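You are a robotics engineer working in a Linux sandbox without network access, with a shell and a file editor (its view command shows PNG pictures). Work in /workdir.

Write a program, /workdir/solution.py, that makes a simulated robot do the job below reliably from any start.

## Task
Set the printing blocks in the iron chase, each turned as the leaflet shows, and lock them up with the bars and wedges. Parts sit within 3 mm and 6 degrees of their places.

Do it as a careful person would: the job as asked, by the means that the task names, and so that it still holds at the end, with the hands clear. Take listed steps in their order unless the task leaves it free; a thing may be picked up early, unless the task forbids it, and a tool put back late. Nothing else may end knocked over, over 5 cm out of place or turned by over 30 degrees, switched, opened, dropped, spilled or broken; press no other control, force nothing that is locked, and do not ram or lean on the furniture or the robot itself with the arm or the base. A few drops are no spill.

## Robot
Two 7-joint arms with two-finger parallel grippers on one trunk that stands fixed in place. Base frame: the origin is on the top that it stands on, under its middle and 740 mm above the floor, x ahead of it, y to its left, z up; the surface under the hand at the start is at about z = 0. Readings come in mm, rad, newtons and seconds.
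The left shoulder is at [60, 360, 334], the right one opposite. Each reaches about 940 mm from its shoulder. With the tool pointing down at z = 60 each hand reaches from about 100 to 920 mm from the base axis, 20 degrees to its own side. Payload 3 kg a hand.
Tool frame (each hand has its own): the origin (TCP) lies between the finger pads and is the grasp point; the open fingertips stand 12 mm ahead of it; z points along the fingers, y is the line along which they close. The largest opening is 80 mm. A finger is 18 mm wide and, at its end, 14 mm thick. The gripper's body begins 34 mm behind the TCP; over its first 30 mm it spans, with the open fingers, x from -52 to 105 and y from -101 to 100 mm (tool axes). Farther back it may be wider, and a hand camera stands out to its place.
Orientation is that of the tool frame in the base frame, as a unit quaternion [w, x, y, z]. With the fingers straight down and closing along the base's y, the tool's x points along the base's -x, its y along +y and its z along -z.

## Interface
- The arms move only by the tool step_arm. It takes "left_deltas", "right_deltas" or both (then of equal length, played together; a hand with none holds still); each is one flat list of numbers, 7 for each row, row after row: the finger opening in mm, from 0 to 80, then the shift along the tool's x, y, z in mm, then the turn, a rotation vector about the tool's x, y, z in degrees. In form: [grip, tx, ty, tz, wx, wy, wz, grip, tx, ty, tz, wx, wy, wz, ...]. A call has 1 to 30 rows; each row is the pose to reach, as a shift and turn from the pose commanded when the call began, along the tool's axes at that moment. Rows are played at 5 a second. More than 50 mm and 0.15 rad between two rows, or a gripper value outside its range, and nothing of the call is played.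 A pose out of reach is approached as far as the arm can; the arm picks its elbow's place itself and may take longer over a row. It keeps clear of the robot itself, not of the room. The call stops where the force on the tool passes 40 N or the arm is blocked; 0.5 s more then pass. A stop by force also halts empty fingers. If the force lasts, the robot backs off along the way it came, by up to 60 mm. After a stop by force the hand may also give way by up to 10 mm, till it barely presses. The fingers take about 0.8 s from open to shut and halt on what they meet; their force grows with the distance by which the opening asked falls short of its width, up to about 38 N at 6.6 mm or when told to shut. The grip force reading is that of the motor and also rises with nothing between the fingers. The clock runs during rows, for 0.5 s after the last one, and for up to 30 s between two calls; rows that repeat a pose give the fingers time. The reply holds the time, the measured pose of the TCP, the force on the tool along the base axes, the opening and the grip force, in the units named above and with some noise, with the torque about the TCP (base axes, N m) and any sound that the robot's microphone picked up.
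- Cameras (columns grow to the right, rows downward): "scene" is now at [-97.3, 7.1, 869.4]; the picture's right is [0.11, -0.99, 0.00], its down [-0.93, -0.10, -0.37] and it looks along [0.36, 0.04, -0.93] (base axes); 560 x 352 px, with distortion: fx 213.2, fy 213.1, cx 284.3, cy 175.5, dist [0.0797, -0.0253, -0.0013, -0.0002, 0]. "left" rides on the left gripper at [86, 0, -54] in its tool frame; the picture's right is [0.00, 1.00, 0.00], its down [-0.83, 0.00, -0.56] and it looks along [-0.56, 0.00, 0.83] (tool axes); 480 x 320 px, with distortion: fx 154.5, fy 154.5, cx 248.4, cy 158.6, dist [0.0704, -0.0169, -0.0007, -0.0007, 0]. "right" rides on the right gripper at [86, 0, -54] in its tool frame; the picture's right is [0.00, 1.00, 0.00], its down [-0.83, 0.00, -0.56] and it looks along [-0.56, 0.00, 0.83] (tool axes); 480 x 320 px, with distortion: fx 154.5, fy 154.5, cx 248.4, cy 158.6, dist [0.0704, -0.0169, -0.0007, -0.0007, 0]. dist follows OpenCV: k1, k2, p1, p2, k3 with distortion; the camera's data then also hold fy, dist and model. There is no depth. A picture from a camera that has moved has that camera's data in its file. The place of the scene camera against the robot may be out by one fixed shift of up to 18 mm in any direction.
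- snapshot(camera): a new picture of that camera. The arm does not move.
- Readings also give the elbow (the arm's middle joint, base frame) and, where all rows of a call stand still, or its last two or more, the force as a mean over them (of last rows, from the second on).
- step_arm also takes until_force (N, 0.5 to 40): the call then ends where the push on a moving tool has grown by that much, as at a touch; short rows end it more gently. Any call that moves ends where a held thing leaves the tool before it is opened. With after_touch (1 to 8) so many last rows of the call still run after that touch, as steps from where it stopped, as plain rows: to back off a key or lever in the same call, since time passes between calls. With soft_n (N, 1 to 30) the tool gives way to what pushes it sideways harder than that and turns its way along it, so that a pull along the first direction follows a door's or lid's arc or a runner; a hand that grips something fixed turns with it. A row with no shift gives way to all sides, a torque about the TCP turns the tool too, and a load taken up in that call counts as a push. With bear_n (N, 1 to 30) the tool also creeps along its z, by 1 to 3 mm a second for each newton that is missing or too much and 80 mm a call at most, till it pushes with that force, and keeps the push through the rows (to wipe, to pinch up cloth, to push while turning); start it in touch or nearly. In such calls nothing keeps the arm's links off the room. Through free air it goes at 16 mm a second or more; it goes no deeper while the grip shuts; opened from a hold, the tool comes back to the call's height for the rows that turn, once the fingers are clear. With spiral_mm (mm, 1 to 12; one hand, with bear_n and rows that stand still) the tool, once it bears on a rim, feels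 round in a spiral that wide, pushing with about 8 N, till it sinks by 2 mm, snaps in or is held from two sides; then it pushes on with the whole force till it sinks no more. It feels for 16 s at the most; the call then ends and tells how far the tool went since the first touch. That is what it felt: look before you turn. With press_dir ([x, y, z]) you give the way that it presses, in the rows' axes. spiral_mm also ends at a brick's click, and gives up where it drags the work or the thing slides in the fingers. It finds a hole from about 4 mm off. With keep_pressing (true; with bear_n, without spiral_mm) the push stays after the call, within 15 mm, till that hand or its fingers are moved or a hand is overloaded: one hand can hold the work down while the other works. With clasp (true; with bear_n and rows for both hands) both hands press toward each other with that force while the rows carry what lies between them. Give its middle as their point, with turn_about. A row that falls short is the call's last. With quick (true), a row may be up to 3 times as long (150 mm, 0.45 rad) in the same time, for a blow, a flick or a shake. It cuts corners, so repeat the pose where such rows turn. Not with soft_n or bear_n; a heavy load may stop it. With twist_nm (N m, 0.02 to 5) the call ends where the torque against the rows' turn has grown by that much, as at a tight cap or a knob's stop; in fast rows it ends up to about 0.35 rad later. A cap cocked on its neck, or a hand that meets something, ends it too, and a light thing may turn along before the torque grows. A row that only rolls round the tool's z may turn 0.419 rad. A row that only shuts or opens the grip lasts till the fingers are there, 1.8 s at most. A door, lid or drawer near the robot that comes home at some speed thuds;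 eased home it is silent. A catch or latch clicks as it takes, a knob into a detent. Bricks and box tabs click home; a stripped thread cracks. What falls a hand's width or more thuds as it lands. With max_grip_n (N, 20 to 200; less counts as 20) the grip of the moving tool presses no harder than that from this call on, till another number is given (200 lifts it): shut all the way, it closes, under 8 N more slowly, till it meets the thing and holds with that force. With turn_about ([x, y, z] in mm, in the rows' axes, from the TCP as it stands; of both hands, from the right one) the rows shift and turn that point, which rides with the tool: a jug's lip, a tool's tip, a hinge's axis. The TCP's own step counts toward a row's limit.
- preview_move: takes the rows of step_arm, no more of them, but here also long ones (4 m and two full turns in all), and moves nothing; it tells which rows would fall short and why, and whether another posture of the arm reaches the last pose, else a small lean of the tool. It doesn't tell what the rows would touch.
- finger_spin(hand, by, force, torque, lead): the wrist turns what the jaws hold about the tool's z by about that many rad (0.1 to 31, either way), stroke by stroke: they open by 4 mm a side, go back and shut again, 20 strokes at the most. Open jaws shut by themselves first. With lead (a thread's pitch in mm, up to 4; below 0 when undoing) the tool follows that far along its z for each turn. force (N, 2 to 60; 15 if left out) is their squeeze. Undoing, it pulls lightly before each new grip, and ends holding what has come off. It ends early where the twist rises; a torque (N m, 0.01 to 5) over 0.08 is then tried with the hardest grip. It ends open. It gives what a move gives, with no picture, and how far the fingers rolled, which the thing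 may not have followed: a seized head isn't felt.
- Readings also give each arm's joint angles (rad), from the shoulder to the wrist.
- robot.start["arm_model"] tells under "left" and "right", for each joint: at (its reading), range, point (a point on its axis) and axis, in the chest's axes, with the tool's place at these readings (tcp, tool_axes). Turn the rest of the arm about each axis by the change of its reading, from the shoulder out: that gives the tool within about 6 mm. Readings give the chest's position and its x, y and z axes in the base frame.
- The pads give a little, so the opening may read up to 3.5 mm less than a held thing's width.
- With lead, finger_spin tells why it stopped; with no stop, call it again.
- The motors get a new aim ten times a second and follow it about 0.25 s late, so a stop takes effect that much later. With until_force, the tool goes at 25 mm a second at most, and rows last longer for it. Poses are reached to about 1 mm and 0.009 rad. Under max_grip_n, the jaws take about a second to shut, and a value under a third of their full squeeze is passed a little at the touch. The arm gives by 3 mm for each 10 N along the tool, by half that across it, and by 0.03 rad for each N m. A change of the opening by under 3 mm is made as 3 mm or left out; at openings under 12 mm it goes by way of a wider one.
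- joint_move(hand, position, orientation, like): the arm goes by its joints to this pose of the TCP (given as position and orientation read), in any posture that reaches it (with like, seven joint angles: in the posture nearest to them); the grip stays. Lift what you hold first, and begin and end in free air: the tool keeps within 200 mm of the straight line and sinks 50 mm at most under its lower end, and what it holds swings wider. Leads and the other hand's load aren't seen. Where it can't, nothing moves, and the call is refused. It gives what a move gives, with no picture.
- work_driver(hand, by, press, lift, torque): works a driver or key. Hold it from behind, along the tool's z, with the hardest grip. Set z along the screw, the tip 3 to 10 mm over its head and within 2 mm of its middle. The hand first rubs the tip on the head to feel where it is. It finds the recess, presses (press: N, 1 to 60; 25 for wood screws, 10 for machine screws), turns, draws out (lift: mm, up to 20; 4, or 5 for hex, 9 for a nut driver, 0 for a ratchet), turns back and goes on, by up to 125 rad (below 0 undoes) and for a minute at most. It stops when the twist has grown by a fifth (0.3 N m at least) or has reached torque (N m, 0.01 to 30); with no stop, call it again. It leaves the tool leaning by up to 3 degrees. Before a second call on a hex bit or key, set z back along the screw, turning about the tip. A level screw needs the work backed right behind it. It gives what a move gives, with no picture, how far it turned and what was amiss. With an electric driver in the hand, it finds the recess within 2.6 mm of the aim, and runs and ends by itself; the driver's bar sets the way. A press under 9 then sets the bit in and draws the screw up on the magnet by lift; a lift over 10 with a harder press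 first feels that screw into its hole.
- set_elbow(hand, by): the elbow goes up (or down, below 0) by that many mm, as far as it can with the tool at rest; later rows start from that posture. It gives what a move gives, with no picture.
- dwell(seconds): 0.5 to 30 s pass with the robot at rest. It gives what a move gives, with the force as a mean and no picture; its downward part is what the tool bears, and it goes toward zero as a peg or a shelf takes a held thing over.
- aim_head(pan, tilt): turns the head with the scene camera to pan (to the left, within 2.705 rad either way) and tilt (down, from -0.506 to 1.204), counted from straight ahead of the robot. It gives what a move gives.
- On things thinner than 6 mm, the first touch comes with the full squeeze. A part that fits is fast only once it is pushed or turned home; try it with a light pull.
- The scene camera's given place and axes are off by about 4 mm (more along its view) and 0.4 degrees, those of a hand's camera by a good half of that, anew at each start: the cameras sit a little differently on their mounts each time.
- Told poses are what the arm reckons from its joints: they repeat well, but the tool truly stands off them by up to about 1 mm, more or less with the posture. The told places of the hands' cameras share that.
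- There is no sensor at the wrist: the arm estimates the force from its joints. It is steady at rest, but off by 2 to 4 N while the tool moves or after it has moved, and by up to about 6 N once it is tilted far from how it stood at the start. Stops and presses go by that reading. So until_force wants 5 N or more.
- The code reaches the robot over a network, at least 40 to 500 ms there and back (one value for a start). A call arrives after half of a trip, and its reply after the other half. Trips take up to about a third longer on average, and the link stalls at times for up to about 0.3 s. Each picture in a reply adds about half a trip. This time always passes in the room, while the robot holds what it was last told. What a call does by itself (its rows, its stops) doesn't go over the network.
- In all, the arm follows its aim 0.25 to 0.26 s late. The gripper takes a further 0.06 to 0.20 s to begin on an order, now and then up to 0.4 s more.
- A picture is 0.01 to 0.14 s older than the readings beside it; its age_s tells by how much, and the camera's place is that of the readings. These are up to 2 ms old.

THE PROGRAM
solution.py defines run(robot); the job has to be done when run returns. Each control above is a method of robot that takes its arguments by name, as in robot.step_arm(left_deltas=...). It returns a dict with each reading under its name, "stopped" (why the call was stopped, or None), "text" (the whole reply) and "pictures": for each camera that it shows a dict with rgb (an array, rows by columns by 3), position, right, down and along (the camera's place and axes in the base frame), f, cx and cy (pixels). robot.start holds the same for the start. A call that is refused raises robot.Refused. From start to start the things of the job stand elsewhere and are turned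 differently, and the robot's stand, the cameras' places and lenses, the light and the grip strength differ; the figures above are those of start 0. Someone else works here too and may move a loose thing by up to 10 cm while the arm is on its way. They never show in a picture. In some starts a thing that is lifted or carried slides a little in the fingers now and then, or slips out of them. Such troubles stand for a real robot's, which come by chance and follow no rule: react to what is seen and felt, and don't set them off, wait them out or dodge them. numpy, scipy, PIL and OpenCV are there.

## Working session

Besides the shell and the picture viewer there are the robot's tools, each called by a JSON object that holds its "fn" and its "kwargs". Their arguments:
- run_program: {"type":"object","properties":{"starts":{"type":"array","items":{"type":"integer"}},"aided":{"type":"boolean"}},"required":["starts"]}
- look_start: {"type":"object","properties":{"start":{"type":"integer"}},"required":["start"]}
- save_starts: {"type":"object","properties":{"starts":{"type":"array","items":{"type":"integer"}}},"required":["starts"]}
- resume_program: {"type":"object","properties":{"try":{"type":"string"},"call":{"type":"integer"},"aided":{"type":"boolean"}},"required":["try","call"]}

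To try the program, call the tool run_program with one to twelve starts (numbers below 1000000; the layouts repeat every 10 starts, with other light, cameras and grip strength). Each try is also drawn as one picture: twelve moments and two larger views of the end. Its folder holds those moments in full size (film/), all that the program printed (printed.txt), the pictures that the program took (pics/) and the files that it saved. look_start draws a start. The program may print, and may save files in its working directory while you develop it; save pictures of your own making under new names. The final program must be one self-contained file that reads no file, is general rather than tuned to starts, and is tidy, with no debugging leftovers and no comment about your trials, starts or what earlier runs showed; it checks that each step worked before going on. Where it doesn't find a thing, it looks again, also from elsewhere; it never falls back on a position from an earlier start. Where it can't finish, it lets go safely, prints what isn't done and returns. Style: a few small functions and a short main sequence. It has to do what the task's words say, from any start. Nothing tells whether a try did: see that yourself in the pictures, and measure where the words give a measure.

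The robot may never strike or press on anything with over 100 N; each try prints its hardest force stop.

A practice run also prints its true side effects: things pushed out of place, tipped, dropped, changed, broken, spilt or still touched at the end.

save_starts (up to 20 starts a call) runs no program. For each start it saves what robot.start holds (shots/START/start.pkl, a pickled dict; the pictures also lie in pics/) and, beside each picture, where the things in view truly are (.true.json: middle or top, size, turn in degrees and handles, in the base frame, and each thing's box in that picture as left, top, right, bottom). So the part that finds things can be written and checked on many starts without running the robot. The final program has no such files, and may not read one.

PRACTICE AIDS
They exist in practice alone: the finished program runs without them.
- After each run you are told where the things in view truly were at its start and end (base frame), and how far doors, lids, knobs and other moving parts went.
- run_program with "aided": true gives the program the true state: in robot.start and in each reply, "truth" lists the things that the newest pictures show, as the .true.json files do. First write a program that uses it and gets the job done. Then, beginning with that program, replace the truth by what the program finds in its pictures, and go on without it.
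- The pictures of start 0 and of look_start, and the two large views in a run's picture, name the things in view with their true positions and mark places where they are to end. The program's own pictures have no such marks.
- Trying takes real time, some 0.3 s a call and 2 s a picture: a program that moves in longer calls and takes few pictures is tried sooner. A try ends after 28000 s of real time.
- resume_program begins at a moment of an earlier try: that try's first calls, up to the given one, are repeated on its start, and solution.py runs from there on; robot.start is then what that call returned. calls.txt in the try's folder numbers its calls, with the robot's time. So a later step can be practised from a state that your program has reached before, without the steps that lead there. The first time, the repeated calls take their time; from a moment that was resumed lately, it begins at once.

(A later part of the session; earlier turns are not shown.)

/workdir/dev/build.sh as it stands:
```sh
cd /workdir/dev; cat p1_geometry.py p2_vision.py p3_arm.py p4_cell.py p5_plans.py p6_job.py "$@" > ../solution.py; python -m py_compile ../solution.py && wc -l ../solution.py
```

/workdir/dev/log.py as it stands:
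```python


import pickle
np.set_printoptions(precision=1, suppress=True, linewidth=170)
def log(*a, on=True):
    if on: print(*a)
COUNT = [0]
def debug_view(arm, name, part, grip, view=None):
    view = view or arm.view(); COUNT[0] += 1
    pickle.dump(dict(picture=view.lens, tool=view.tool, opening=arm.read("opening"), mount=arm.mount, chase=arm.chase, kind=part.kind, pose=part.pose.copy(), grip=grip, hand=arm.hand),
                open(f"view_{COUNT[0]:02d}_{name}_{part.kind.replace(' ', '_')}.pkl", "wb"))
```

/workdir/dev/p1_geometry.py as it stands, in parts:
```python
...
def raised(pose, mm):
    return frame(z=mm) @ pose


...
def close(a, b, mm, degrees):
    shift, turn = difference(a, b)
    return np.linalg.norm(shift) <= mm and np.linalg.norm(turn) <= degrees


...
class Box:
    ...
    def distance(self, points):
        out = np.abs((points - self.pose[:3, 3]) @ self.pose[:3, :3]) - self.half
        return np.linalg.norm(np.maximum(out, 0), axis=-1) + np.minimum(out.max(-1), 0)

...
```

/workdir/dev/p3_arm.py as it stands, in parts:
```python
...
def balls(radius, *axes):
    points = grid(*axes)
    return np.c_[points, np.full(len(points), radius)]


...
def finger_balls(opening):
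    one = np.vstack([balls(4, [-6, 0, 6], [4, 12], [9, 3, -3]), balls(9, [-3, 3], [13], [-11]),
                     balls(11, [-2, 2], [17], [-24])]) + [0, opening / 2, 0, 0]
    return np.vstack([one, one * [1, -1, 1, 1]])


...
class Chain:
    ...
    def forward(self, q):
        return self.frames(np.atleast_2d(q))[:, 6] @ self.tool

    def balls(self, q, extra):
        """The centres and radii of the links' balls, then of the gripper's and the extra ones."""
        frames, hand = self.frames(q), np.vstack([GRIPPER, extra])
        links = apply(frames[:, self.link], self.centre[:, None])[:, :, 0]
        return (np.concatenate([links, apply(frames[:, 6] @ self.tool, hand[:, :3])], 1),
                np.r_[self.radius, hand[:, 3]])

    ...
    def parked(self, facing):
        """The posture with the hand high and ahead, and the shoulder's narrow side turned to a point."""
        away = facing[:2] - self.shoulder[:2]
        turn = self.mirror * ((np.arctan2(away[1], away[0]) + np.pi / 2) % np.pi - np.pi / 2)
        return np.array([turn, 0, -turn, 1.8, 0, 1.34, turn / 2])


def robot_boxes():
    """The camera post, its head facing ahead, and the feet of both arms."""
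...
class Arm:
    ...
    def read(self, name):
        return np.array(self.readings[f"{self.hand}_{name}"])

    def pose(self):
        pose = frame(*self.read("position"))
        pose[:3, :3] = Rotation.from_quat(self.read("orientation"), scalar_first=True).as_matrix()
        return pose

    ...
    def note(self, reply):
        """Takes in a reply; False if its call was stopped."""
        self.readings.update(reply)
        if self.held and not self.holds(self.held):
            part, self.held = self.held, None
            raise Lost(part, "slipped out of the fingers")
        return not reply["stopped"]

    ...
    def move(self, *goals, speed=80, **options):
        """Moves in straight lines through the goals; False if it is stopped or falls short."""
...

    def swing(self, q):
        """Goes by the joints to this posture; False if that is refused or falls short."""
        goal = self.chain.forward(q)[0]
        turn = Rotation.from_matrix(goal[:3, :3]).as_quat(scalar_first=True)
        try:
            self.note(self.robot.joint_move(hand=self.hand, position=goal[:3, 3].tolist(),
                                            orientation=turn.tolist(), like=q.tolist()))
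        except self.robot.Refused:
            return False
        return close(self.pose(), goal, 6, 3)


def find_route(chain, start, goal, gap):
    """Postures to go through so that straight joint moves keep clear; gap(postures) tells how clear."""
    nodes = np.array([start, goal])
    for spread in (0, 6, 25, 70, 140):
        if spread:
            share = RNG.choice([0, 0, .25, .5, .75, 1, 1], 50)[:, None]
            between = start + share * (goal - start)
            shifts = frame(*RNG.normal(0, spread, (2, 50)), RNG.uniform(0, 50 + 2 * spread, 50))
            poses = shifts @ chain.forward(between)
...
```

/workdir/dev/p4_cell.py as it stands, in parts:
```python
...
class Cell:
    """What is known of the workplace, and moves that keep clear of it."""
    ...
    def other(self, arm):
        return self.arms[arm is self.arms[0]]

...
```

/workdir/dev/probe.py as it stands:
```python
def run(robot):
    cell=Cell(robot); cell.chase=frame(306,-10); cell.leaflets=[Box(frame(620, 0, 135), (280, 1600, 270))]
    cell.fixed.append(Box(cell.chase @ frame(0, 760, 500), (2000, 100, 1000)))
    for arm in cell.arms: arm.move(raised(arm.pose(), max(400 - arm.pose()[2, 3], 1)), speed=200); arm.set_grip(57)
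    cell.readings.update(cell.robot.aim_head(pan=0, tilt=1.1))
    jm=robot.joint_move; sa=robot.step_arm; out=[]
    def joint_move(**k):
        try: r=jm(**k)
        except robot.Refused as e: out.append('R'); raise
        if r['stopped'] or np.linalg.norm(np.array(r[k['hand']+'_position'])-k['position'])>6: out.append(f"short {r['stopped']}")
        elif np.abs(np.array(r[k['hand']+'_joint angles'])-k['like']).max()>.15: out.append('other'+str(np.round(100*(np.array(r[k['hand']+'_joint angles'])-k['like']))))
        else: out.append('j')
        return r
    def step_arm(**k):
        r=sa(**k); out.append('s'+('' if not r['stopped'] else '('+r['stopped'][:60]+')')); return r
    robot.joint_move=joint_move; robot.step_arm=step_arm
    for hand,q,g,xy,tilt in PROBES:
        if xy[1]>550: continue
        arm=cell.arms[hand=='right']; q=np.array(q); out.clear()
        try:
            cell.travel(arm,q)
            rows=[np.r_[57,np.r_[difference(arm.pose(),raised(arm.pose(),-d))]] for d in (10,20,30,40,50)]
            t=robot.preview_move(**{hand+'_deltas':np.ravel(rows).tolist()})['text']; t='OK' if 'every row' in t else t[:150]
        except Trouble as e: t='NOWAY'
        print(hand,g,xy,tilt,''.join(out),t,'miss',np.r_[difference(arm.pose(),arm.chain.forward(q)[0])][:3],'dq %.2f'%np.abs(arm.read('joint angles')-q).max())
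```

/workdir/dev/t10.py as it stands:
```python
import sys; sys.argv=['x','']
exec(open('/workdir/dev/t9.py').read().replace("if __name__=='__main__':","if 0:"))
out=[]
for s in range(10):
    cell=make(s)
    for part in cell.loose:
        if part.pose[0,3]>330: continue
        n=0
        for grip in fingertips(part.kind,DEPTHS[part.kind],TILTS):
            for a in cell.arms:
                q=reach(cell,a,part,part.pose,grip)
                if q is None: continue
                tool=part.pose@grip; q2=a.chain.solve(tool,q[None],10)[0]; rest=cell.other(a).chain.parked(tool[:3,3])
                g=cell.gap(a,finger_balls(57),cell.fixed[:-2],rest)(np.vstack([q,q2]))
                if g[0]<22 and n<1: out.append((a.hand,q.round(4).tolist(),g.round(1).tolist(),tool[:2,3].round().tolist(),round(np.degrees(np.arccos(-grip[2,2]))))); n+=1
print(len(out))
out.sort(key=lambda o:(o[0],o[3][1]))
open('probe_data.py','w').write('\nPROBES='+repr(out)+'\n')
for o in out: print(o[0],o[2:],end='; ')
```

```bash
cd /workdir && cut -c1-210 runs/011_start6/printed.txt | tr -s ' '
```

```text
left [6.7, 13.6] [262.0, -430.0] 15 jjj OK miss [0.3 0. 0. ] dq 0.05
left [4.7, 3.5] [297.0, -409.0] 15 jRjRRRsRsRRsRs OK miss [-0.2 -0.1 0.6] dq 0.23
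left [2.8, 12.3] [239.0, -361.0] 0 jjjother[-25. 0. 25. 0. -0. -0. 0.]RjRjRRsRsRs NOWAY miss [-42.1 -1.2 9.4] dq 0.29
left [9.6, 14.0] [279.0, -360.0] 0 jother[-25. 0. 25. 0. -0. -0. -0.]RjRjRjRs OK miss [ 0. -0.4 -0.8] dq 0.24
left [6.1, 14.0] [210.0, -343.0] 0 jother[-37. 0. 36. 0. 0. -0. -1.]RjRjRRsRRsRRsRRsRRs NOWAY miss [-3.5 21. -4.4] dq 0.54
left [20.9, 14.0] [264.0, -286.0] 0 jother[-16. -0. 16. 0. 2. -1. -2.]other[-60. 0. 60. 0. 0. -0. -0.]RjRjRsRs OK miss [ 0.3 0.5 -0.5] dq 0.42
left [12.4, 7.8] [224.0, -284.0] 0 jother[-68. 0. 68. 0. 0. -0. -0.]RjRjRsRsRs NOWAY miss [-17.1 -26.5 8. ] dq 0.11
left [6.0, 10.1] [228.0, -267.0] 15 jother[-76. 0. 76. 0. 0. -0. 0.]RjRjRsRRRsRRsRRRs NOWAY miss [-15.8 -1.4 -32.6] dq 0.80
Traceback (most recent call last):
 File "solution.py", line 615, in swing
 self.note(self.robot.joint_move(hand=self.hand, position=goal[:3, 3].tolist(),
 ~~~~~~~~~~~~~~~~~~~~~^^^^^^^^^^^^^^^^^^^^^^^^^^^^^^^^^^^^^^^^^^^^^^^
 File "solution.py", line 1124, in joint_move
 try: r=jm(**k)
 ~~^^^^^
Refused: it found no way there; nothing moved

During handling of the above exception, another exception occurred:

Traceback (most recent call last):
 File "solution.py", line 615, in swing
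 self.note(self.robot.joint_move(hand=self.hand, position=goal[:3, 3].tolist(),
 ~~~~~~~~~~~~~~~~~~~~~^^^^^^^^^^^^^^^^^^^^^^^^^^^^^^^^^^^^^^^^^^^^^^^
 File "solution.py", line 1124, in joint_move
 try: r=jm(**k)
 ~~^^^^^
Refused: it found no way there; nothing moved

During handling of the above exception, another exception occurred:

Traceback (most recent call last):
 File "solution.py", line 615, in swing
 self.note(self.robot.joint_move(hand=self.hand, position=goal[:3, 3].tolist(),
 ~~~~~~~~~~~~~~~~~~~~~^^^^^^^^^^^^^^^^^^^^^^^^^^^^^^^^^^^^^^^^^^^^^^^
 File "solution.py", line 1124, in joint_move
 try: r=jm(**k)
 ~~^^^^^
Refused: it found no way there; nothing moved

During handling of the above exception, another exception occurred:

Traceback (most recent call last):
 File "solution.py", line 615, in swing
 self.note(self.robot.joint_move(hand=self.hand, position=goal[:3, 3].tolist(),
 ~~~~~~~~~~~~~~~~~~~~~^^^^^^^^^^^^^^^^^^^^^^^^^^^^^^^^^^^^^^^^^^^^^^^
 File "solution.py", line 1124, in joint_move
 try: r=jm(**k)
 ~~^^^^^
Refused: it found no way there; nothing moved

During handling of the above exception, another exception occurred:

Traceback (most recent call last):
 File "solution.py", line 615, in swing
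 self.note(self.robot.joint_move(hand=self.hand, position=goal[:3, 3].tolist(),
 ~~~~~~~~~~~~~~~~~~~~~^^^^^^^^^^^^^^^^^^^^^^^^^^^^^^^^^^^^^^^^^^^^^^^
 File "solution.py", line 1124, in joint_move
 try: r=jm(**k)
 ~~^^^^^
Refused: it found no way there; nothing moved

During handling of the above exception, another exception occurred:

Traceback (most recent call last):
 File "solution.py", line 615, in swing
 self.note(self.robot.joint_move(hand=self.hand, position=goal[:3, 3].tolist(),
 ~~~~~~~~~~~~~~~~~~~~~^^^^^^^^^^^^^^^^^^^^^^^^^^^^^^^^^^^^^^^^^^^^^^^
 File "solution.py", line 1124, in joint_move
 try: r=jm(**k)
 ~~^^^^^
Refused: it found no way there; nothing moved

During handling of the above exception, another exception occurred:

Traceback (most recent call last):
 File "solution.py", line 615, in swing
 self.note(self.robot.joint_move(hand=self.hand, position=goal[:3, 3].tolist(),
 ~~~~~~~~~~~~~~~~~~~~~^^^^^^^^^^^^^^^^^^^^^^^^^^^^^^^^^^^^^^^^^^^^^^^
 File "solution.py", line 1124, in joint_move
 try: r=jm(**k)
 ~~^^^^^
Refused: it found no way there; nothing moved

During handling of the above exception, another exception occurred:

Traceback (most recent call last):
 File "solution.py", line 615, in swing
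 self.note(self.robot.joint_move(hand=self.hand, position=goal[:3, 3].tolist(),
 ~~~~~~~~~~~~~~~~~~~~~^^^^^^^^^^^^^^^^^^^^^^^^^^^^^^^^^^^^^^^^^^^^^^^
 File "solution.py", line 1124, in joint_move
 try: r=jm(**k)
 ~~^^^^^
Refused: it found no way there; nothing moved

During handling of the above exception, another exception occurred:

Traceback (most recent call last):
 File "solution.py", line 615, in swing
 self.note(self.robot.joint_move(hand=self.hand, position=goal[:3, 3].tolist(),
 ~~~~~~~~~~~~~~~~~~~~~^^^^^^^^^^^^^^^^^^^^^^^^^^^^^^^^^^^^^^^^^^^^^^^
 File "solution.py", line 1124, in joint_move
 try: r=jm(**k)
 ~~^^^^^
Refused: it found no way there; nothing moved

During handling of the above exception, another exception occurred:

Traceback (most recent call last):
 File "solution.py", line 615, in swing
 self.note(self.robot.joint_move(hand=self.hand, position=goal[:3, 3].tolist(),
 ~~~~~~~~~~~~~~~~~~~~~^^^^^^^^^^^^^^^^^^^^^^^^^^^^^^^^^^^^^^^^^^^^^^^
 File "solution.py", line 1124, in joint_move
 try: r=jm(**k)
 ~~^^^^^
Refused: it found no way there; nothing moved

During handling of the above exception, another exception occurred:

Traceback (most recent call last):
 File "solution.py", line 615, in swing
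 self.note(self.robot.joint_move(hand=self.hand, position=goal[:3, 3].tolist(),
 ~~~~~~~~~~~~~~~~~~~~~^^^^^^^^^^^^^^^^^^^^^^^^^^^^^^^^^^^^^^^^^^^^^^^
 File "solution.py", line 1124, in joint_move
 try: r=jm(**k)
 ~~^^^^^
Refused: it found no way there; nothing moved

During handling of the above exception, another exception occurred:

Traceback (most recent call last):
 File "solution.py", line 615, in swing
 self.note(self.robot.joint_move(hand=self.hand, position=goal[:3, 3].tolist(),
 ~~~~~~~~~~~~~~~~~~~~~^^^^^^^^^^^^^^^^^^^^^^^^^^^^^^^^^^^^^^^^^^^^^^^
 File "solution.py", line 1124, in joint_move
 try: r=jm(**k)
 ~~^^^^^
Refused: it found no way there; nothing moved

During handling of the above exception, another exception occurred:

Traceback (most recent call last):
 File "solution.py", line 615, in swing
 self.note(self.robot.joint_move(hand=self.hand, position=goal[:3, 3].tolist(),
 ~~~~~~~~~~~~~~~~~~~~~^^^^^^^^^^^^^^^^^^^^^^^^^^^^^^^^^^^^^^^^^^^^^^^
 File "solution.py", line 1124, in joint_move
 try: r=jm(**k)
 ~~^^^^^
Refused: it found no way there; nothing moved

During handling of the above exception, another exception occurred:

Traceback (most recent call last):
 File "solution.py", line 615, in swing
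 self.note(self.robot.joint_move(hand=self.hand, position=goal[:3, 3].tolist(),
 ~~~~~~~~~~~~~~~~~~~~~^^^^^^^^^^^^^^^^^^^^^^^^^^^^^^^^^^^^^^^^^^^^^^^
 File "solution.py", line 1124, in joint_move
 try: r=jm(**k)
 ~~^^^^^
Refused: it found no way there; nothing moved

During handling of the above exception, another exception occurred:

Traceback (most recent call last):
 File "solution.py", line 615, in swing
 self.note(self.robot.joint_move(hand=self.hand, position=goal[:3, 3].tolist(),
 ~~~~~~~~~~~~~~~~~~~~~^^^^^^^^^^^^^^^^^^^^^^^^^^^^^^^^^^^^^^^^^^^^^^^
 File "solution.py", line 1124, in joint_move
 try: r=jm(**k)
 ~~^^^^^
Refused: it found no way there; nothing moved

During handling of the above exception, another exception occurred:

Traceback (most recent call last):
 File "solution.py", line 615, in swing
 self.note(self.robot.joint_move(hand=self.hand, position=goal[:3, 3].tolist(),
 ~~~~~~~~~~~~~~~~~~~~~^^^^^^^^^^^^^^^^^^^^^^^^^^^^^^^^^^^^^^^^^^^^^^^
 File "solution.py", line 1124, in joint_move
 try: r=jm(**k)
 ~~^^^^^
Refused: it found no way there; nothing moved

During handling of the above exception, another exception occurred:

Traceback (most recent call last):
 File "solution.py", line 615, in swing
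 self.note(self.robot.joint_move(hand=self.hand, position=goal[:3, 3].tolist(),
 ~~~~~~~~~~~~~~~~~~~~~^^^^^^^^^^^^^^^^^^^^^^^^^^^^^^^^^^^^^^^^^^^^^^^
 File "solution.py", line 1124, in joint_move
 try: r=jm(**k)
 ~~^^^^^
Refused: it found no way there; nothing moved

During handling of the above exception, another exception occurred:

Traceback (most recent call last):
 File "solution.py", line 615, in swing
 self.note(self.robot.joint_move(hand=self.hand, position=goal[:3, 3].tolist(),
 ~~~~~~~~~~~~~~~~~~~~~^^^^^^^^^^^^^^^^^^^^^^^^^^^^^^^^^^^^^^^^^^^^^^^
 File "solution.py", line 1124, in joint_move
 try: r=jm(**k)
 ~~^^^^^
Refused: it found no way there; nothing moved

During handling of the above exception, another exception occurred:

Traceback (most recent call last):
 File "solution.py", line 615, in swing
 self.note(self.robot.joint_move(hand=self.hand, position=goal[:3, 3].tolist(),
 ~~~~~~~~~~~~~~~~~~~~~^^^^^^^^^^^^^^^^^^^^^^^^^^^^^^^^^^^^^^^^^^^^^^^
 File "solution.py", line 1124, in joint_move
 try: r=jm(**k)
 ~~^^^^^
Refused: it found no way there; nothing moved

During handling of the above exception, another exception occurred:

Traceback (most recent call last):
 File "solution.py", line 615, in swing
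 self.note(self.robot.joint_move(hand=self.hand, position=goal[:3, 3].tolist(),
 ~~~~~~~~~~~~~~~~~~~~~^^^^^^^^^^^^^^^^^^^^^^^^^^^^^^^^^^^^^^^^^^^^^^^
 File "solution.py", line 1124, in joint_move
 try: r=jm(**k)
 ~~^^^^^
Refused: it found no way there; nothing moved

During handling of the above exception, another exception occurred:

Traceback (most recent call last):
 File "solution.py", line 615, in swing
 self.note(self.robot.joint_move(hand=self.hand, position=goal[:3, 3].tolist(),
 ~~~~~~~~~~~~~~~~~~~~~^^^^^^^^^^^^^^^^^^^^^^^^^^^^^^^^^^^^^^^^^^^^^^^
 File "solution.py", line 1124, in joint_move
 try: r=jm(**k)
 ~~^^^^^
< truncated lines 383-17383 >
...()))
 ^^^^^^^^^^^^^^^^^^^^^^^^^^^^^^^^^^^^^^^^^^^
 File "solution.py", line 1124, in joint_move
 try: r=jm(**k)
 ~~^^^^^
 return self._answer()
 ~~~~~~~~~~~~^^
Refused: it found no way there; nothing moved

During handling of the above exception, another exception occurred:

Traceback (most recent call last):
 File "solution.py", line 615, in swing
 self.note(self.robot.joint_move(hand=self.hand, position=goal[:3, 3].tolist(),
 ~~~~~~~~~~~~~~~~~~~~~^^^^^^^^^^^^^^^^^^^^^^^^^^^^^^^^^^^^^^^^^^^^^^^
 File "solution.py", line 1124, in joint_move
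 try: r=jm(**k)
 ~~^^^^^
Refused: it found no way there; nothing moved

During handling of the above exception, another exception occurred:

Traceback (most recent call last):
 File "solution.py", line 615, in swing
 self.note(self.robot.joint_move(hand=self.hand, position=goal[:3, 3].tolist(),
 ~~~~~~~~~~~~~~~~~~~~~^^^^^^^^^^^^^^^^^^^^^^^^^^^^^^^^^^^^^^^^^^^^^^^
 File "solution.py", line 1124, in joint_move
 try: r=jm(**k)
 ~~^^^^^
Refused: it found no way there; nothing moved

During handling of the above exception, another exception occurred:

Traceback (most recent call last):
 File "solution.py", line 615, in swing
 self.note(self.robot.joint_move(hand=self.hand, position=goal[:3, 3].tolist(),
 ~~~~~~~~~~~~~~~~~~~~~^^^^^^^^^^^^^^^^^^^^^^^^^^^^^^^^^^^^^^^^^^^^^^^
 File "solution.py", line 1124, in joint_move
 try: r=jm(**k)
 ~~^^^^^
Refused: it found no way there; nothing moved

During handling of the above exception, another exception occurred:

Traceback (most recent call last):
 File "solution.py", line 615, in swing
 self.note(self.robot.joint_move(hand=self.hand, position=goal[:3, 3].tolist(),
 ~~~~~~~~~~~~~~~~~~~~~^^^^^^^^^^^^^^^^^^^^^^^^^^^^^^^^^^^^^^^^^^^^^^^
 File "solution.py", line 1124, in joint_move
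 try: r=jm(**k)
 ~~^^^^^
Refused: it found no way there; nothing moved

During handling of the above exception, another exception occurred:

Traceback (most recent call last):
 File "solution.py", line 615, in swing
 self.note(self.robot.joint_move(hand=self.hand, position=goal[:3, 3].tolist(),
 ~~~~~~~~~~~~~~~~~~~~~^^^^^^^^^^^^^^^^^^^^^^^^^^^^^^^^^^^^^^^^^^^^^^^
 File "solution.py", line 1124, in joint_move
 try: r=jm(**k)
 ~~^^^^^
Refused: it found no way there; nothing moved

During handling of the above exception, another exception occurred:

Traceback (most recent call last):
 File "solution.py", line 615, in swing
 self.note(self.robot.joint_move(hand=self.hand, position=goal[:3, 3].tolist(),
 ~~~~~~~~~~~~~~~~~~~~~^^^^^^^^^^^^^^^^^^^^^^^^^^^^^^^^^^^^^^^^^^^^^^^
 File "solution.py", line 1124, in joint_move
 try: r=jm(**k)
 ~~^^^^^
Refused: it found no way there; nothing moved

During handling of the above exception, another exception occurred:

Traceback (most recent call last):
 File "solution.py", line 615, in swing
 self.note(self.robot.joint_move(hand=self.hand, position=goal[:3, 3].tolist(),
 ~~~~~~~~~~~~~~~~~~~~~^^^^^^^^^^^^^^^^^^^^^^^^^^^^^^^^^^^^^^^^^^^^^^^
 File "solution.py", line 1124, in joint_move
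 try: r=jm(**k)
 ~~^^^^^
Refused: it found no way there; nothing moved

During handling of the above exception, another exception occurred:

Traceback (most recent call last):
 File "solution.py", line 615, in swing
 self.note(self.robot.joint_move(hand=self.hand, position=goal[:3, 3].tolist(),
 ~~~~~~~~~~~~~~~~~~~~~^^^^^^^^^^^^^^^^^^^^^^^^^^^^^^^^^^^^^^^^^^^^^^^
 File "solution.py", line 1124, in joint_move
 try: r=jm(**k)
 ~~^^^^^
Refused: it found no way there; nothing moved

During handling of the above exception, another exception occurred:

Traceback (most recent call last):
 File "solution.py", line 615, in swing
 self.note(self.robot.joint_move(hand=self.hand, position=goal[:3, 3].tolist(),
 ~~~~~~~~~~~~~~~~~~~~~^^^^^^^^^^^^^^^^^^^^^^^^^^^^^^^^^^^^^^^^^^^^^^^
 File "solution.py", line 1124, in joint_move
 try: r=jm(**k)
 ~~^^^^^
Refused: it found no way there; nothing moved

During handling of the above exception, another exception occurred:

Traceback (most recent call last):
 File "solution.py", line 615, in swing
 self.note(self.robot.joint_move(hand=self.hand, position=goal[:3, 3].tolist(),
 ~~~~~~~~~~~~~~~~~~~~~^^^^^^^^^^^^^^^^^^^^^^^^^^^^^^^^^^^^^^^^^^^^^^^
 File "solution.py", line 1124, in joint_move
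 try: r=jm(**k)
 ~~^^^^^
Refused: it found no way there; nothing moved

During handling of the above exception, another exception occurred:

Traceback (most recent call last):
 File "solution.py", line 615, in swing
 self.note(self.robot.joint_move(hand=self.hand, position=goal[:3, 3].tolist(),
 ~~~~~~~~~~~~~~~~~~~~~^^^^^^^^^^^^^^^^^^^^^^^^^^^^^^^^^^^^^^^^^^^^^^^
 File "solution.py", line 1124, in joint_move
 try: r=jm(**k)
 ~~^^^^^
Refused: it found no way there; nothing moved

During handling of the above exception, another exception occurred:

Traceback (most recent call last):
 File "solution.py", line 615, in swing
 self.note(self.robot.joint_move(hand=self.hand, position=goal[:3, 3].tolist(),
 ~~~~~~~~~~~~~~~~~~~~~^^^^^^^^^^^^^^^^^^^^^^^^^^^^^^^^^^^^^^^^^^^^^^^
 File "solution.py", line 1124, in joint_move
 try: r=jm(**k)
 ~~^^^^^
Refused: it found no way there; nothing moved

During handling of the above exception, another exception occurred:

Traceback (most recent call last):
 File "solution.py", line 615, in swing
 self.note(self.robot.joint_move(hand=self.hand, position=goal[:3, 3].tolist(),
 ~~~~~~~~~~~~~~~~~~~~~^^^^^^^^^^^^^^^^^^^^^^^^^^^^^^^^^^^^^^^^^^^^^^^
 File "solution.py", line 1124, in joint_move
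 try: r=jm(**k)
 ~~^^^^^
Refused: it found no way there; nothing moved

During handling of the above exception, another exception occurred:

Traceback (most recent call last):
 File "solution.py", line 615, in swing
 self.note(self.robot.joint_move(hand=self.hand, position=goal[:3, 3].tolist(),
 ~~~~~~~~~~~~~~~~~~~~~^^^^^^^^^^^^^^^^^^^^^^^^^^^^^^^^^^^^^^^^^^^^^^^
 File "solution.py", line 1124, in joint_move
 try: r=jm(**k)
 ~~^^^^^
Refused: it found no way there; nothing moved

During handling of the above exception, another exception occurred:

Traceback (most recent call last):
 File "solution.py", line 615, in swing
 self.note(self.robot.joint_move(hand=self.hand, position=goal[:3, 3].tolist(),
 ~~~~~~~~~~~~~~~~~~~~~^^^^^^^^^^^^^^^^^^^^^^^^^^^^^^^^^^^^^^^^^^^^^^^
 File "solution.py", line 1124, in joint_move
 try: r=jm(**k)
 ~~^^^^^
Refused: it found no way there; nothing moved

During handling of the above exception, another exception occurred:

Traceback (most recent call last):
 File "solution.py", line 615, in swing
 self.note(self.robot.joint_move(hand=self.hand, position=goal[:3, 3].tolist(),
 ~~~~~~~~~~~~~~~~~~~~~^^^^^^^^^^^^^^^^^^^^^^^^^^^^^^^^^^^^^^^^^^^^^^^
 File "solution.py", line 1124, in joint_move
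 try: r=jm(**k)
 ~~^^^^^
Refused: it found no way there; nothing moved

During handling of the above exception, another exception occurred:

Traceback (most recent call last):
 File "solution.py", line 615, in swing
 self.note(self.robot.joint_move(hand=self.hand, position=goal[:3, 3].tolist(),
 ~~~~~~~~~~~~~~~~~~~~~^^^^^^^^^^^^^^^^^^^^^^^^^^^^^^^^^^^^^^^^^^^^^^^
 File "solution.py", line 1124, in joint_move
 try: r=jm(**k)
 ~~^^^^^
Refused: it found no way there; nothing moved

During handling of the above exception, another exception occurred:

Traceback (most recent call last):
 File "solution.py", line 1137, in run
 cell.travel(arm,q)
 ~~~~~~~~~~~^^^^^^^
 File "solution.py", line 724, in travel
 self.swing(arm, q, load)
 ~~~~~~~~~~^^^^^^^^^^^^^^
 File "solution.py", line 709, in swing
 if route is not None and all(arm.swing(via) for via in route):
 ~~~^^^^^^^^^^^^^^^^^^^^^^^^^^^^^^^^^
 File "solution.py", line 709, in <genexpr>
 if route is not None and all(arm.swing(via) for via in route):
 ~~~~~~~~~^^^^^
 File "solution.py", line 621, in swing
 return self.swing((now + q) / 2) and self.swing(q)
 ~~~~~~~~~~^^^
 File "solution.py", line 621, in swing
 return self.swing((now + q) / 2) and self.swing(q)
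 ~~~~~~~~~~^^^
 File "solution.py", line 621, in swing
 return self.swing((now + q) / 2) and self.swing(q)
 ~~~~~~~~~~^^^
 File "solution.py", line 620, in swing
 return self.move(*self.chain.forward(np.linspace(now, q, 4)[1:]), until_force=15)
 ~~~~~~~~~^^^^^^^^^^^^^^^^^^^^^^^^^^^^^^^^^^^^^^^^^^^^^^^^^^^^^^^^^^^^^^^^^
 File "solution.py", line 603, in move
 return all(self.play(some, **options) for some in parts) and close(self.pose(), last, 6, 3)
 ~~~^^^^^^^^^^^^^^^^^^^^^^^^^^^^^^^^^^^^^^^^^^^^^^
 File "solution.py", line 603, in <genexpr>
 return all(self.play(some, **options) for some in parts) and close(self.pose(), last, 6, 3)
 ~~~~~~~~~^^^^^^^^^^^^^^^^^
 File "solution.py", line 589, in play
 return self.note(self.robot.step_arm(**{f"{self.hand}_deltas": np.ravel(rows).tolist()}, **options))
 ~~~~~~~~~~~~~~~~~~~^^^^^^^^^^^^^^^^^^^^^^^^^^^^^^^^^^^^^^^^^^^^^^^^^^^^^^^^^^^^^^^
 File "solution.py", line 1131, in step_arm
 r=sa(**k); out.append('s'+('' if not r['stopped'] else '('+r['stopped'][:60]+')')); return r
RecursionError: maximum recursion depth exceeded
```

```bash
cd /workdir/dev && rm -f ../runs/011_start6/printed.txt && python - <<'E'
s=open('p3_arm.py').read()
i,j=s.index('    def swing(self, q):'),s.index('def find_route')
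s=s[:i]+'''    def swing(self, q):
        """Goes by the joints to this posture; False if that is refused or falls short."""
        goal = self.chain.forward(q)[0]
        turn = Rotation.from_matrix(goal[:3, :3]).as_quat(scalar_first=True)
        try:
            self.note(self.robot.joint_move(hand=self.hand, position=goal[:3, 3].tolist(),
                                            orientation=turn.tolist(), like=q.tolist()))
        except self.robot.Refused:
            return False
        return close(self.pose(), goal, 6, 3)


'''+s[j:]
open('p3_arm.py','w').write(s)
E
cat > probe2.py <<'E'

def run(robot):
    cell=Cell(robot); np.set_printoptions(precision=2)
    for arm in cell.arms: arm.move(raised(arm.pose(), max(400 - arm.pose()[2, 3], 1)), speed=200)
    arm=cell.arms[1]; print(arm.chain.low,arm.chain.high,arm.chain.mirror)
    for q2 in (-.1,-.2,-.35):
        out=[]
        for t in (0,-.3,-.6,-1.2,-1.5,-.9,.4):
            ok=arm.swing(np.array([t,q2,-t,1.8,0,1.34,0])); out.append((t,int(ok),arm.read('joint angles')[0]))
        print(q2,np.array(out).T,arm.pose()[:3,3],arm.read('elbow'))
E
sh build.sh log.py probe2.py
```

```text
1121 ../solution.py
```

{"fn": "run_program", "kwargs": {"starts": [6]}}

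```text
start 6: the program ran to its end; ended at 45 s after 23 calls; force stops 0; side effects: none; picture: runs/012_start6/film.png
truly, at the start (base frame, mm): green leaf block middle [448.0, 90.0, 14.0], turned -120.0 degrees; red petal block middle [165.0, -128.0, 14.0], turned -16.0 degrees; red petal block middle [104.0, 198.0, 14.0], turned -110.0 degrees; green leaf block middle [435.0, -6.0, 14.0], turned -2.0 degrees; purple ring block middle [210.0, -343.0, 14.0], turned -98.0 degrees; red petal block middle [192.0, 389.0, 14.0], turned 64.0 degrees; red petal block middle [38.0, -185.0, 14.0], turned -99.0 degrees; purple ring block middle [201.0, 264.0, 14.0], turned 148.0 degrees; blue wave block middle [151.0, 20.0, 14.0], turned 119.0 degrees; blue wave block middle [170.0, -248.0, 14.0], turned -55.0 degrees; blue wave block middle [366.0, -169.0, 14.0], turned 77.0 degrees; blue wave block middle [273.0, 356.0, 14.0], turned 155.0 degrees; short locking bar middle [448.0, -433.0, 7.0], turned -71.0 degrees; long locking bar middle [423.0, 278.0, 7.0], turned 60.0 degrees; brown wedge middle [402.0, -289.0, 13.0], turned -97.0 degrees; brown wedge middle [230.0, -164.0, 13.0], turned 159.0 degrees
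truly, at the end (base frame, mm): green leaf block middle [448.0, 90.0, 14.0], turned -120.0 degrees; red petal block middle [165.0, -128.0, 14.0], turned -16.0 degrees; red petal block middle [104.0, 198.0, 14.0], turned -110.0 degrees; green leaf block middle [435.0, -6.0, 14.0], turned -2.0 degrees; purple ring block middle [210.0, -343.0, 14.0], turned -98.0 degrees; red petal block middle [192.0, 389.0, 14.0], turned 64.0 degrees; red petal block middle [38.0, -185.0, 14.0], turned -99.0 degrees; purple ring block middle [201.0, 264.0, 14.0], turned 148.0 degrees; blue wave block middle [151.0, 20.0, 14.0], turned 119.0 degrees; blue wave block middle [170.0, -248.0, 14.0], turned -55.0 degrees; blue wave block middle [366.0, -169.0, 14.0], turned 77.0 degrees; blue wave block middle [273.0, 356.0, 14.0], turned 155.0 degrees; short locking bar middle [448.0, -433.0, 7.0], turned -71.0 degrees; long locking bar middle [423.0, 278.0, 7.0], turned 60.0 degrees; brown wedge middle [402.0, -289.0, 13.0], turned -97.0 degrees; brown wedge middle [230.0, -164.0, 13.0], turned 159.0 degrees
[-2.86 -1.73 -2.86  0.1  -2.86 -0.58 -3.65] [2.86 1.73 2.86 3.04 2.86 3.12 2.08] 1.0
-0.1 [[ 0.   -0.3  -0.6  -1.2  -1.5  -0.9   0.4 ]
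 [ 1.    1.    1.    1.    1.    1.    1.  ]
 [-0.01 -0.28 -0.56 -1.13 -1.46 -0.86  0.36]] [ 611.6 -364.9  487.6] [ 113.1 -370.9  656.1]
-0.2 [[ 0.   -0.3  -0.6  -1.2  -1.5  -0.9   0.4 ]
 [ 1.    1.    1.    1.    1.    1.    1.  ]
 [-0.01 -0.28 -0.56 -1.21 -1.49 -0.86  0.37]] [ 595.3 -371.7  537.8] [  82.9 -383.2  659. ]
-0.35 [[ 0.   -0.3  -0.6  -1.2  -1.5  -0.9   0.4 ]
 [ 1.    1.    1.    1.    1.    1.    1.  ]
 [-0.   -0.31 -0.59 -1.15 -1.49 -0.85  0.42]] [ 562.4 -385.7  607.8] [  38. -406.  657.]
```

```bash
cd /workdir/dev && sed -i 's|return np.array(\[turn, 0, -turn, 1.8, 0, 1.34, turn / 2\])|return np.array([turn, -.12, -turn, 1.85, 0, 1.34, 0])|' p3_arm.py && python t10.py | head -1 && python - <<'E'
s=open('/workdir/dev/probe.py').read()
s=s[:s.index("        print(hand,g")]+'''        tool=arm.chain.forward(q)[0]; c,r=arm.chain.balls(q[None],finger_balls(57)); o=cell.other(arm); oc,orr=o.chain.balls(o.chain.parked(tool[:3,3])[None],finger_balls(80))
        bb=lambda a,ra,b,rb:(np.linalg.norm(a[:,None]-b,axis=2)-ra[:,None]-rb).min()
        B=robot_boxes(); bx=lambda bs,k=slice(6,None):min((b.distance(c[0,k])-r[k]).min() for b in bs)
        print(hand[0],np.array(xy).astype(int),tilt,''.join(out)[:14],t[:60],'| post %d feet %d col %d oth %d self %d lim %.2f'%(bx(B[:5]),bx(B[5:7]+B[15:17]),bx(B[7:15]+B[17:]),bb(c[0,3:],r[3:],oc[0],orr),bb(c[0,12:],r[12:],c[0,:6],r[:6]),np.minimum(q-arm.chain.low,arm.chain.high-q).min()))
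'''
open('/workdir/dev/probe.py','w').write(s)
E
sh build.sh log.py probe_data.py probe.py
```

```text
64
1142 ../solution.py
```

{"fn": "run_program", "kwargs": {"starts": [6]}}

```text
start 6: the program ran to its end; ended at 335 s after 231 calls; force stops 0; side effects: none; picture: runs/013_start6/film.png
truly, at the start (base frame, mm): green leaf block middle [448.0, 90.0, 14.0], turned -120.0 degrees; red petal block middle [165.0, -128.0, 14.0], turned -16.0 degrees; red petal block middle [104.0, 198.0, 14.0], turned -110.0 degrees; green leaf block middle [435.0, -6.0, 14.0], turned -2.0 degrees; purple ring block middle [210.0, -343.0, 14.0], turned -98.0 degrees; red petal block middle [192.0, 389.0, 14.0], turned 64.0 degrees; red petal block middle [38.0, -185.0, 14.0], turned -99.0 degrees; purple ring block middle [201.0, 264.0, 14.0], turned 148.0 degrees; blue wave block middle [151.0, 20.0, 14.0], turned 119.0 degrees; blue wave block middle [170.0, -248.0, 14.0], turned -55.0 degrees; blue wave block middle [366.0, -169.0, 14.0], turned 77.0 degrees; blue wave block middle [273.0, 356.0, 14.0], turned 155.0 degrees; short locking bar middle [448.0, -433.0, 7.0], turned -71.0 degrees; long locking bar middle [423.0, 278.0, 7.0], turned 60.0 degrees; brown wedge middle [402.0, -289.0, 13.0], turned -97.0 degrees; brown wedge middle [230.0, -164.0, 13.0], turned 159.0 degrees
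truly, at the end (base frame, mm): green leaf block middle [448.0, 90.0, 14.0], turned -120.0 degrees; red petal block middle [165.0, -128.0, 14.0], turned -16.0 degrees; red petal block middle [104.0, 198.0, 14.0], turned -110.0 degrees; green leaf block middle [435.0, -6.0, 14.0], turned -2.0 degrees; purple ring block middle [210.0, -343.0, 14.0], turned -98.0 degrees; red petal block middle [192.0, 389.0, 14.0], turned 64.0 degrees; red petal block middle [38.0, -185.0, 14.0], turned -99.0 degrees; purple ring block middle [201.0, 264.0, 14.0], turned 148.0 degrees; blue wave block middle [151.0, 20.0, 14.0], turned 119.0 degrees; blue wave block middle [170.0, -248.0, 14.0], turned -55.0 degrees; blue wave block middle [366.0, -169.0, 14.0], turned 77.0 degrees; blue wave block middle [273.0, 356.0, 14.0], turned 155.0 degrees; short locking bar middle [448.0, -433.0, 7.0], turned -71.0 degrees; long locking bar middle [423.0, 278.0, 7.0], turned 60.0 degrees; brown wedge middle [402.0, -289.0, 13.0], turned -97.0 degrees; brown wedge middle [230.0, -164.0, 13.0], turned 159.0 degrees
 OK | post 6 feet 111 col 75 oth 89 self 251 lim 0.80
l [126 -71] 30 jj OK | post 11 feet 157 col 155 oth 218 self 169 lim 0.42
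l [226 -59] 30  NOWAY | post 17 feet 170 col 160 oth 164 self 181 lim 0.52
l [194 -28] 30 jjj OK | post 10 feet 222 col 209 oth 251 self 209 lim 0.43
l [141  40] 30 j OK | post 18 feet 195 col 199 oth 249 self 215 lim 0.38
l [171  62] 15 jj OK | post 18 feet 138 col 82 oth 298 self 71 lim 0.14
l [295 408] 15 jRRR NOWAY | post 250 feet 151 col 68 oth 459 self 18 lim 0.09
l [299 469] 30 RRR NOWAY | post 327 feet 128 col 52 oth 576 self 20 lim 0.07
r [235 -90] 15 jjjRRR NOWAY | post 43 feet 147 col 64 oth 346 self 3 lim 0.10
r [158  81] 15 j OK | post 15 feet 122 col 117 oth 164 self 191 lim 0.50
r [150 117] 0 jj OK | post 17 feet 118 col 122 oth 149 self 244 lim 0.60
r [234 120] 30 jj OK | post 19 feet 128 col 79 oth 97 self 275 lim 0.78
r [103 154] 0 jj OK | post 14 feet 57 col 62 oth 101 self 245 lim 0.71
r [ 91 175] 0 RRjj OK | post 4 feet 35 col 40 oth 79 self 271 lim 0.77
r [161 191] 15 jjj OK | post 21 feet 61 col 30 oth 44 self 291 lim 0.94
r [104 198] 0 RRR NOWAY | post 28 feet 39 col 16 oth 60 self 282 lim 0.86
r [ 24 199] 0 jjjj OK | post 9 feet 27 col 37 oth 57 self 249 lim 0.91
r [  0 202] 15 jRRR NOWAY | post 6 feet 24 col 32 oth 92 self 207 lim 0.84
r [132 245] 0 jjRRR NOWAY | post 63 feet 21 col 8 oth 29 self 297 lim 1.05
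r [175 246] 0 RRR NOWAY | post 88 feet 18 col 7 oth 50 self 300 lim 1.08
r [172 246] 30 RRR NOWAY | post 178 feet 70 col 15 oth 64 self 318 lim 0.90
r [194 248] 0 RRR NOWAY | post 91 feet 32 col 18 oth 49 self 301 lim 1.11
r [204 262] 15 RRR NOWAY | post 152 feet 64 col 15 oth 72 self 301 lim 0.28
r [176 280] 15 jRRR NOWAY | post 112 feet 38 col 16 oth 18 self 319 lim 1.01
r [288 317] 15 jj OK | post 73 feet 122 col 13 oth 5 self 325 lim 0.79
r [216 329] 0 jRRR NOWAY | post 189 feet 54 col 10 oth 22 self 304 lim 0.20
r [240 334] 0 j OK | post 123 feet 113 col 30 oth 9 self 317 lim 0.86
r [273 356] 0 jjj OK | post 99 feet 109 col 22 oth 8 self 327 lim 0.71
r [221 369] 15 RRR NOWAY | post 129 feet 70 col 4 oth 9 self 328 lim 0.69
r [227 371] 0 jjjRjRR NOWAY | post 195 feet 76 col 14 oth 3 self 311 lim 0.47
r [195 388] 15 jjjjRRR NOWAY | post 212 feet 82 col 22 oth 4 self 312 lim 0.40
r [312 390] 0 jj OK | post 81 feet 155 col 38 oth 12 self 330 lim 0.56
r [221 441] 30 jjRRR NOWAY | post 70 feet 45 col 5 oth 12 self 317 lim 0.71
r [240 469] 30 jRRR NOWAY | post 94 feet 66 col 4 oth 16 self 318 lim 0.56
```

```bash
cd /workdir && head -70 runs/013_start6/printed.txt | cut -c1-150 | tr -s ' '
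```

```text
l [ 262 -430] 15 jjj OK | post 132 feet 90 col 19 oth 6 self 321 lim 0.46
l [ 297 -409] 15 jRRR NOWAY | post 111 feet 134 col 4 oth 4 self 316 lim 0.43
l [ 239 -361] 0 jjRRR NOWAY | post 144 feet 78 col 18 oth 2 self 317 lim 0.71
l [ 279 -360] 0 j OK | post 99 feet 106 col 23 oth 9 self 327 lim 0.76
l [ 210 -343] 0 jjRRR NOWAY | post 179 feet 85 col 26 oth 6 self 307 lim 0.70
l [ 264 -286] 0 jj OK | post 51 feet 110 col 36 oth 20 self 325 lim 0.26
l [ 224 -284] 0 jjRRR NOWAY | post 88 feet 55 col 12 oth 22 self 313 lim 1.03
l [ 228 -267] 15 jRRR NOWAY | post 63 feet 57 col 9 oth 5 self 322 lim 0.95
l [ 251 -264] 0 j OK | post 19 feet 109 col 28 oth 14 self 328 lim 0.20
l [ 201 -262] 0 jjRRR NOWAY | post 88 feet 77 col 17 oth 35 self 306 lim 1.10
l [ 131 -258] 15 jRRR NOWAY | post 112 feet 34 col 10 oth 66 self 298 lim 1.05
l [ 173 -246] 15 RRR NOWAY | post 125 feet 40 col 4 oth 70 self 300 lim 0.31
l [ 148 -244] 0 RRR NOWAY | post 74 feet 36 col 19 oth 38 self 298 lim 1.06
l [ 258 -231] 30 jj OK | post 38 feet 88 col 5 oth 13 self 320 lim 0.90
l [ 38 -210] 15 jjRRR NOWAY | post 4 feet 26 col 17 oth 79 self 274 lim 0.77
l [ 202 -208] 30 jRRR NOWAY | post 47 feet 49 col 6 oth 6 self 317 lim 0.98
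l [ 96 -202] 15 RRR NOWAY | post 14 feet 31 col 5 oth 106 self 234 lim 0.73
l [ 209 -189] 30 j left hand would fall short: row 3, 4, 5 (row 3: the arm woul | post 14 feet 76 col 48 oth 59 self 262 lim 0.85
l [ 38 -185] 0 jjj OK | post 7 feet 41 col 51 oth 68 self 241 lim 0.84
l [ 77 -178] 0 jj OK | post 5 feet 40 col 46 oth 74 self 258 lim 0.79
l [ 200 -174] 15 jjj OK | post 16 feet 56 col 58 oth 78 self 293 lim 0.33
l [ 10 -164] 15 jjj OK | post 16 feet 46 col 34 oth 45 self 281 lim 0.91
l [ 70 -142] 0 jjj OK | post 4 feet 37 col 44 oth 109 self 196 lim 0.70
l [ 256 -141] 30 jjj OK | post 14 feet 131 col 114 oth 128 self 242 lim 0.68
l [ 121 -131] 0 jj OK | post 10 feet 77 col 72 oth 127 self 242 lim 0.63
l [ 150 -101] 0 j OK | post 20 feet 100 col 105 oth 164 self 235 lim 0.54
l [ 65 -100] 15 jj OK | post 14 feet 86 col 91 oth 121 self 204 lim 0.64
l [152 -97] 0 jj OK | post 21 feet 124 col 128 oth 168 self 232 lim 0.53
l [161 -73] 15 j OK | post 14 feet 126 col 131 oth 195 self 168 lim 0.40
l [102 -72] 30 jjj OK | post 6 feet 111 col 75 oth 89 self 251 lim 0.80
l [126 -71] 30 jj OK | post 11 feet 157 col 155 oth 218 self 169 lim 0.42
l [226 -59] 30 NOWAY | post 17 feet 170 col 160 oth 164 self 181 lim 0.52
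l [194 -28] 30 jjj OK | post 10 feet 222 col 209 oth 251 self 209 lim 0.43
l [141 40] 30 j OK | post 18 feet 195 col 199 oth 249 self 215 lim 0.38
l [171 62] 15 jj OK | post 18 feet 138 col 82 oth 298 self 71 lim 0.14
l [295 408] 15 jRRR NOWAY | post 250 feet 151 col 68 oth 459 self 18 lim 0.09
l [299 469] 30 RRR NOWAY | post 327 feet 128 col 52 oth 576 self 20 lim 0.07
r [235 -90] 15 jjjRRR NOWAY | post 43 feet 147 col 64 oth 346 self 3 lim 0.10
r [158 81] 15 j OK | post 15 feet 122 col 117 oth 164 self 191 lim 0.50
r [150 117] 0 jj OK | post 17 feet 118 col 122 oth 149 self 244 lim 0.60
r [234 120] 30 jj OK | post 19 feet 128 col 79 oth 97 self 275 lim 0.78
r [103 154] 0 jj OK | post 14 feet 57 col 62 oth 101 self 245 lim 0.71
r [ 91 175] 0 RRjj OK | post 4 feet 35 col 40 oth 79 self 271 lim 0.77
r [161 191] 15 jjj OK | post 21 feet 61 col 30 oth 44 self 291 lim 0.94
r [104 198] 0 RRR NOWAY | post 28 feet 39 col 16 oth 60 self 282 lim 0.86
r [ 24 199] 0 jjjj OK | post 9 feet 27 col 37 oth 57 self 249 lim 0.91
r [ 0 202] 15 jRRR NOWAY | post 6 feet 24 col 32 oth 92 self 207 lim 0.84
r [132 245] 0 jjRRR NOWAY | post 63 feet 21 col 8 oth 29 self 297 lim 1.05
r [175 246] 0 RRR NOWAY | post 88 feet 18 col 7 oth 50 self 300 lim 1.08
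r [172 246] 30 RRR NOWAY | post 178 feet 70 col 15 oth 64 self 318 lim 0.90
r [194 248] 0 RRR NOWAY | post 91 feet 32 col 18 oth 49 self 301 lim 1.11
r [204 262] 15 RRR NOWAY | post 152 feet 64 col 15 oth 72 self 301 lim 0.28
r [176 280] 15 jRRR NOWAY | post 112 feet 38 col 16 oth 18 self 319 lim 1.01
r [288 317] 15 jj OK | post 73 feet 122 col 13 oth 5 self 325 lim 0.79
r [216 329] 0 jRRR NOWAY | post 189 feet 54 col 10 oth 22 self 304 lim 0.20
r [240 334] 0 j OK | post 123 feet 113 col 30 oth 9 self 317 lim 0.86
r [273 356] 0 jjj OK | post 99 feet 109 col 22 oth 8 self 327 lim 0.71
r [221 369] 15 RRR NOWAY | post 129 feet 70 col 4 oth 9 self 328 lim 0.69
r [227 371] 0 jjjRjRR NOWAY | post 195 feet 76 col 14 oth 3 self 311 lim 0.47
r [195 388] 15 jjjjRRR NOWAY | post 212 feet 82 col 22 oth 4 self 312 lim 0.40
r [312 390] 0 jj OK | post 81 feet 155 col 38 oth 12 self 330 lim 0.56
r [221 441] 30 jjRRR NOWAY | post 70 feet 45 col 5 oth 12 self 317 lim 0.71
r [240 469] 30 jRRR NOWAY | post 94 feet 66 col 4 oth 16 self 318 lim 0.56
```

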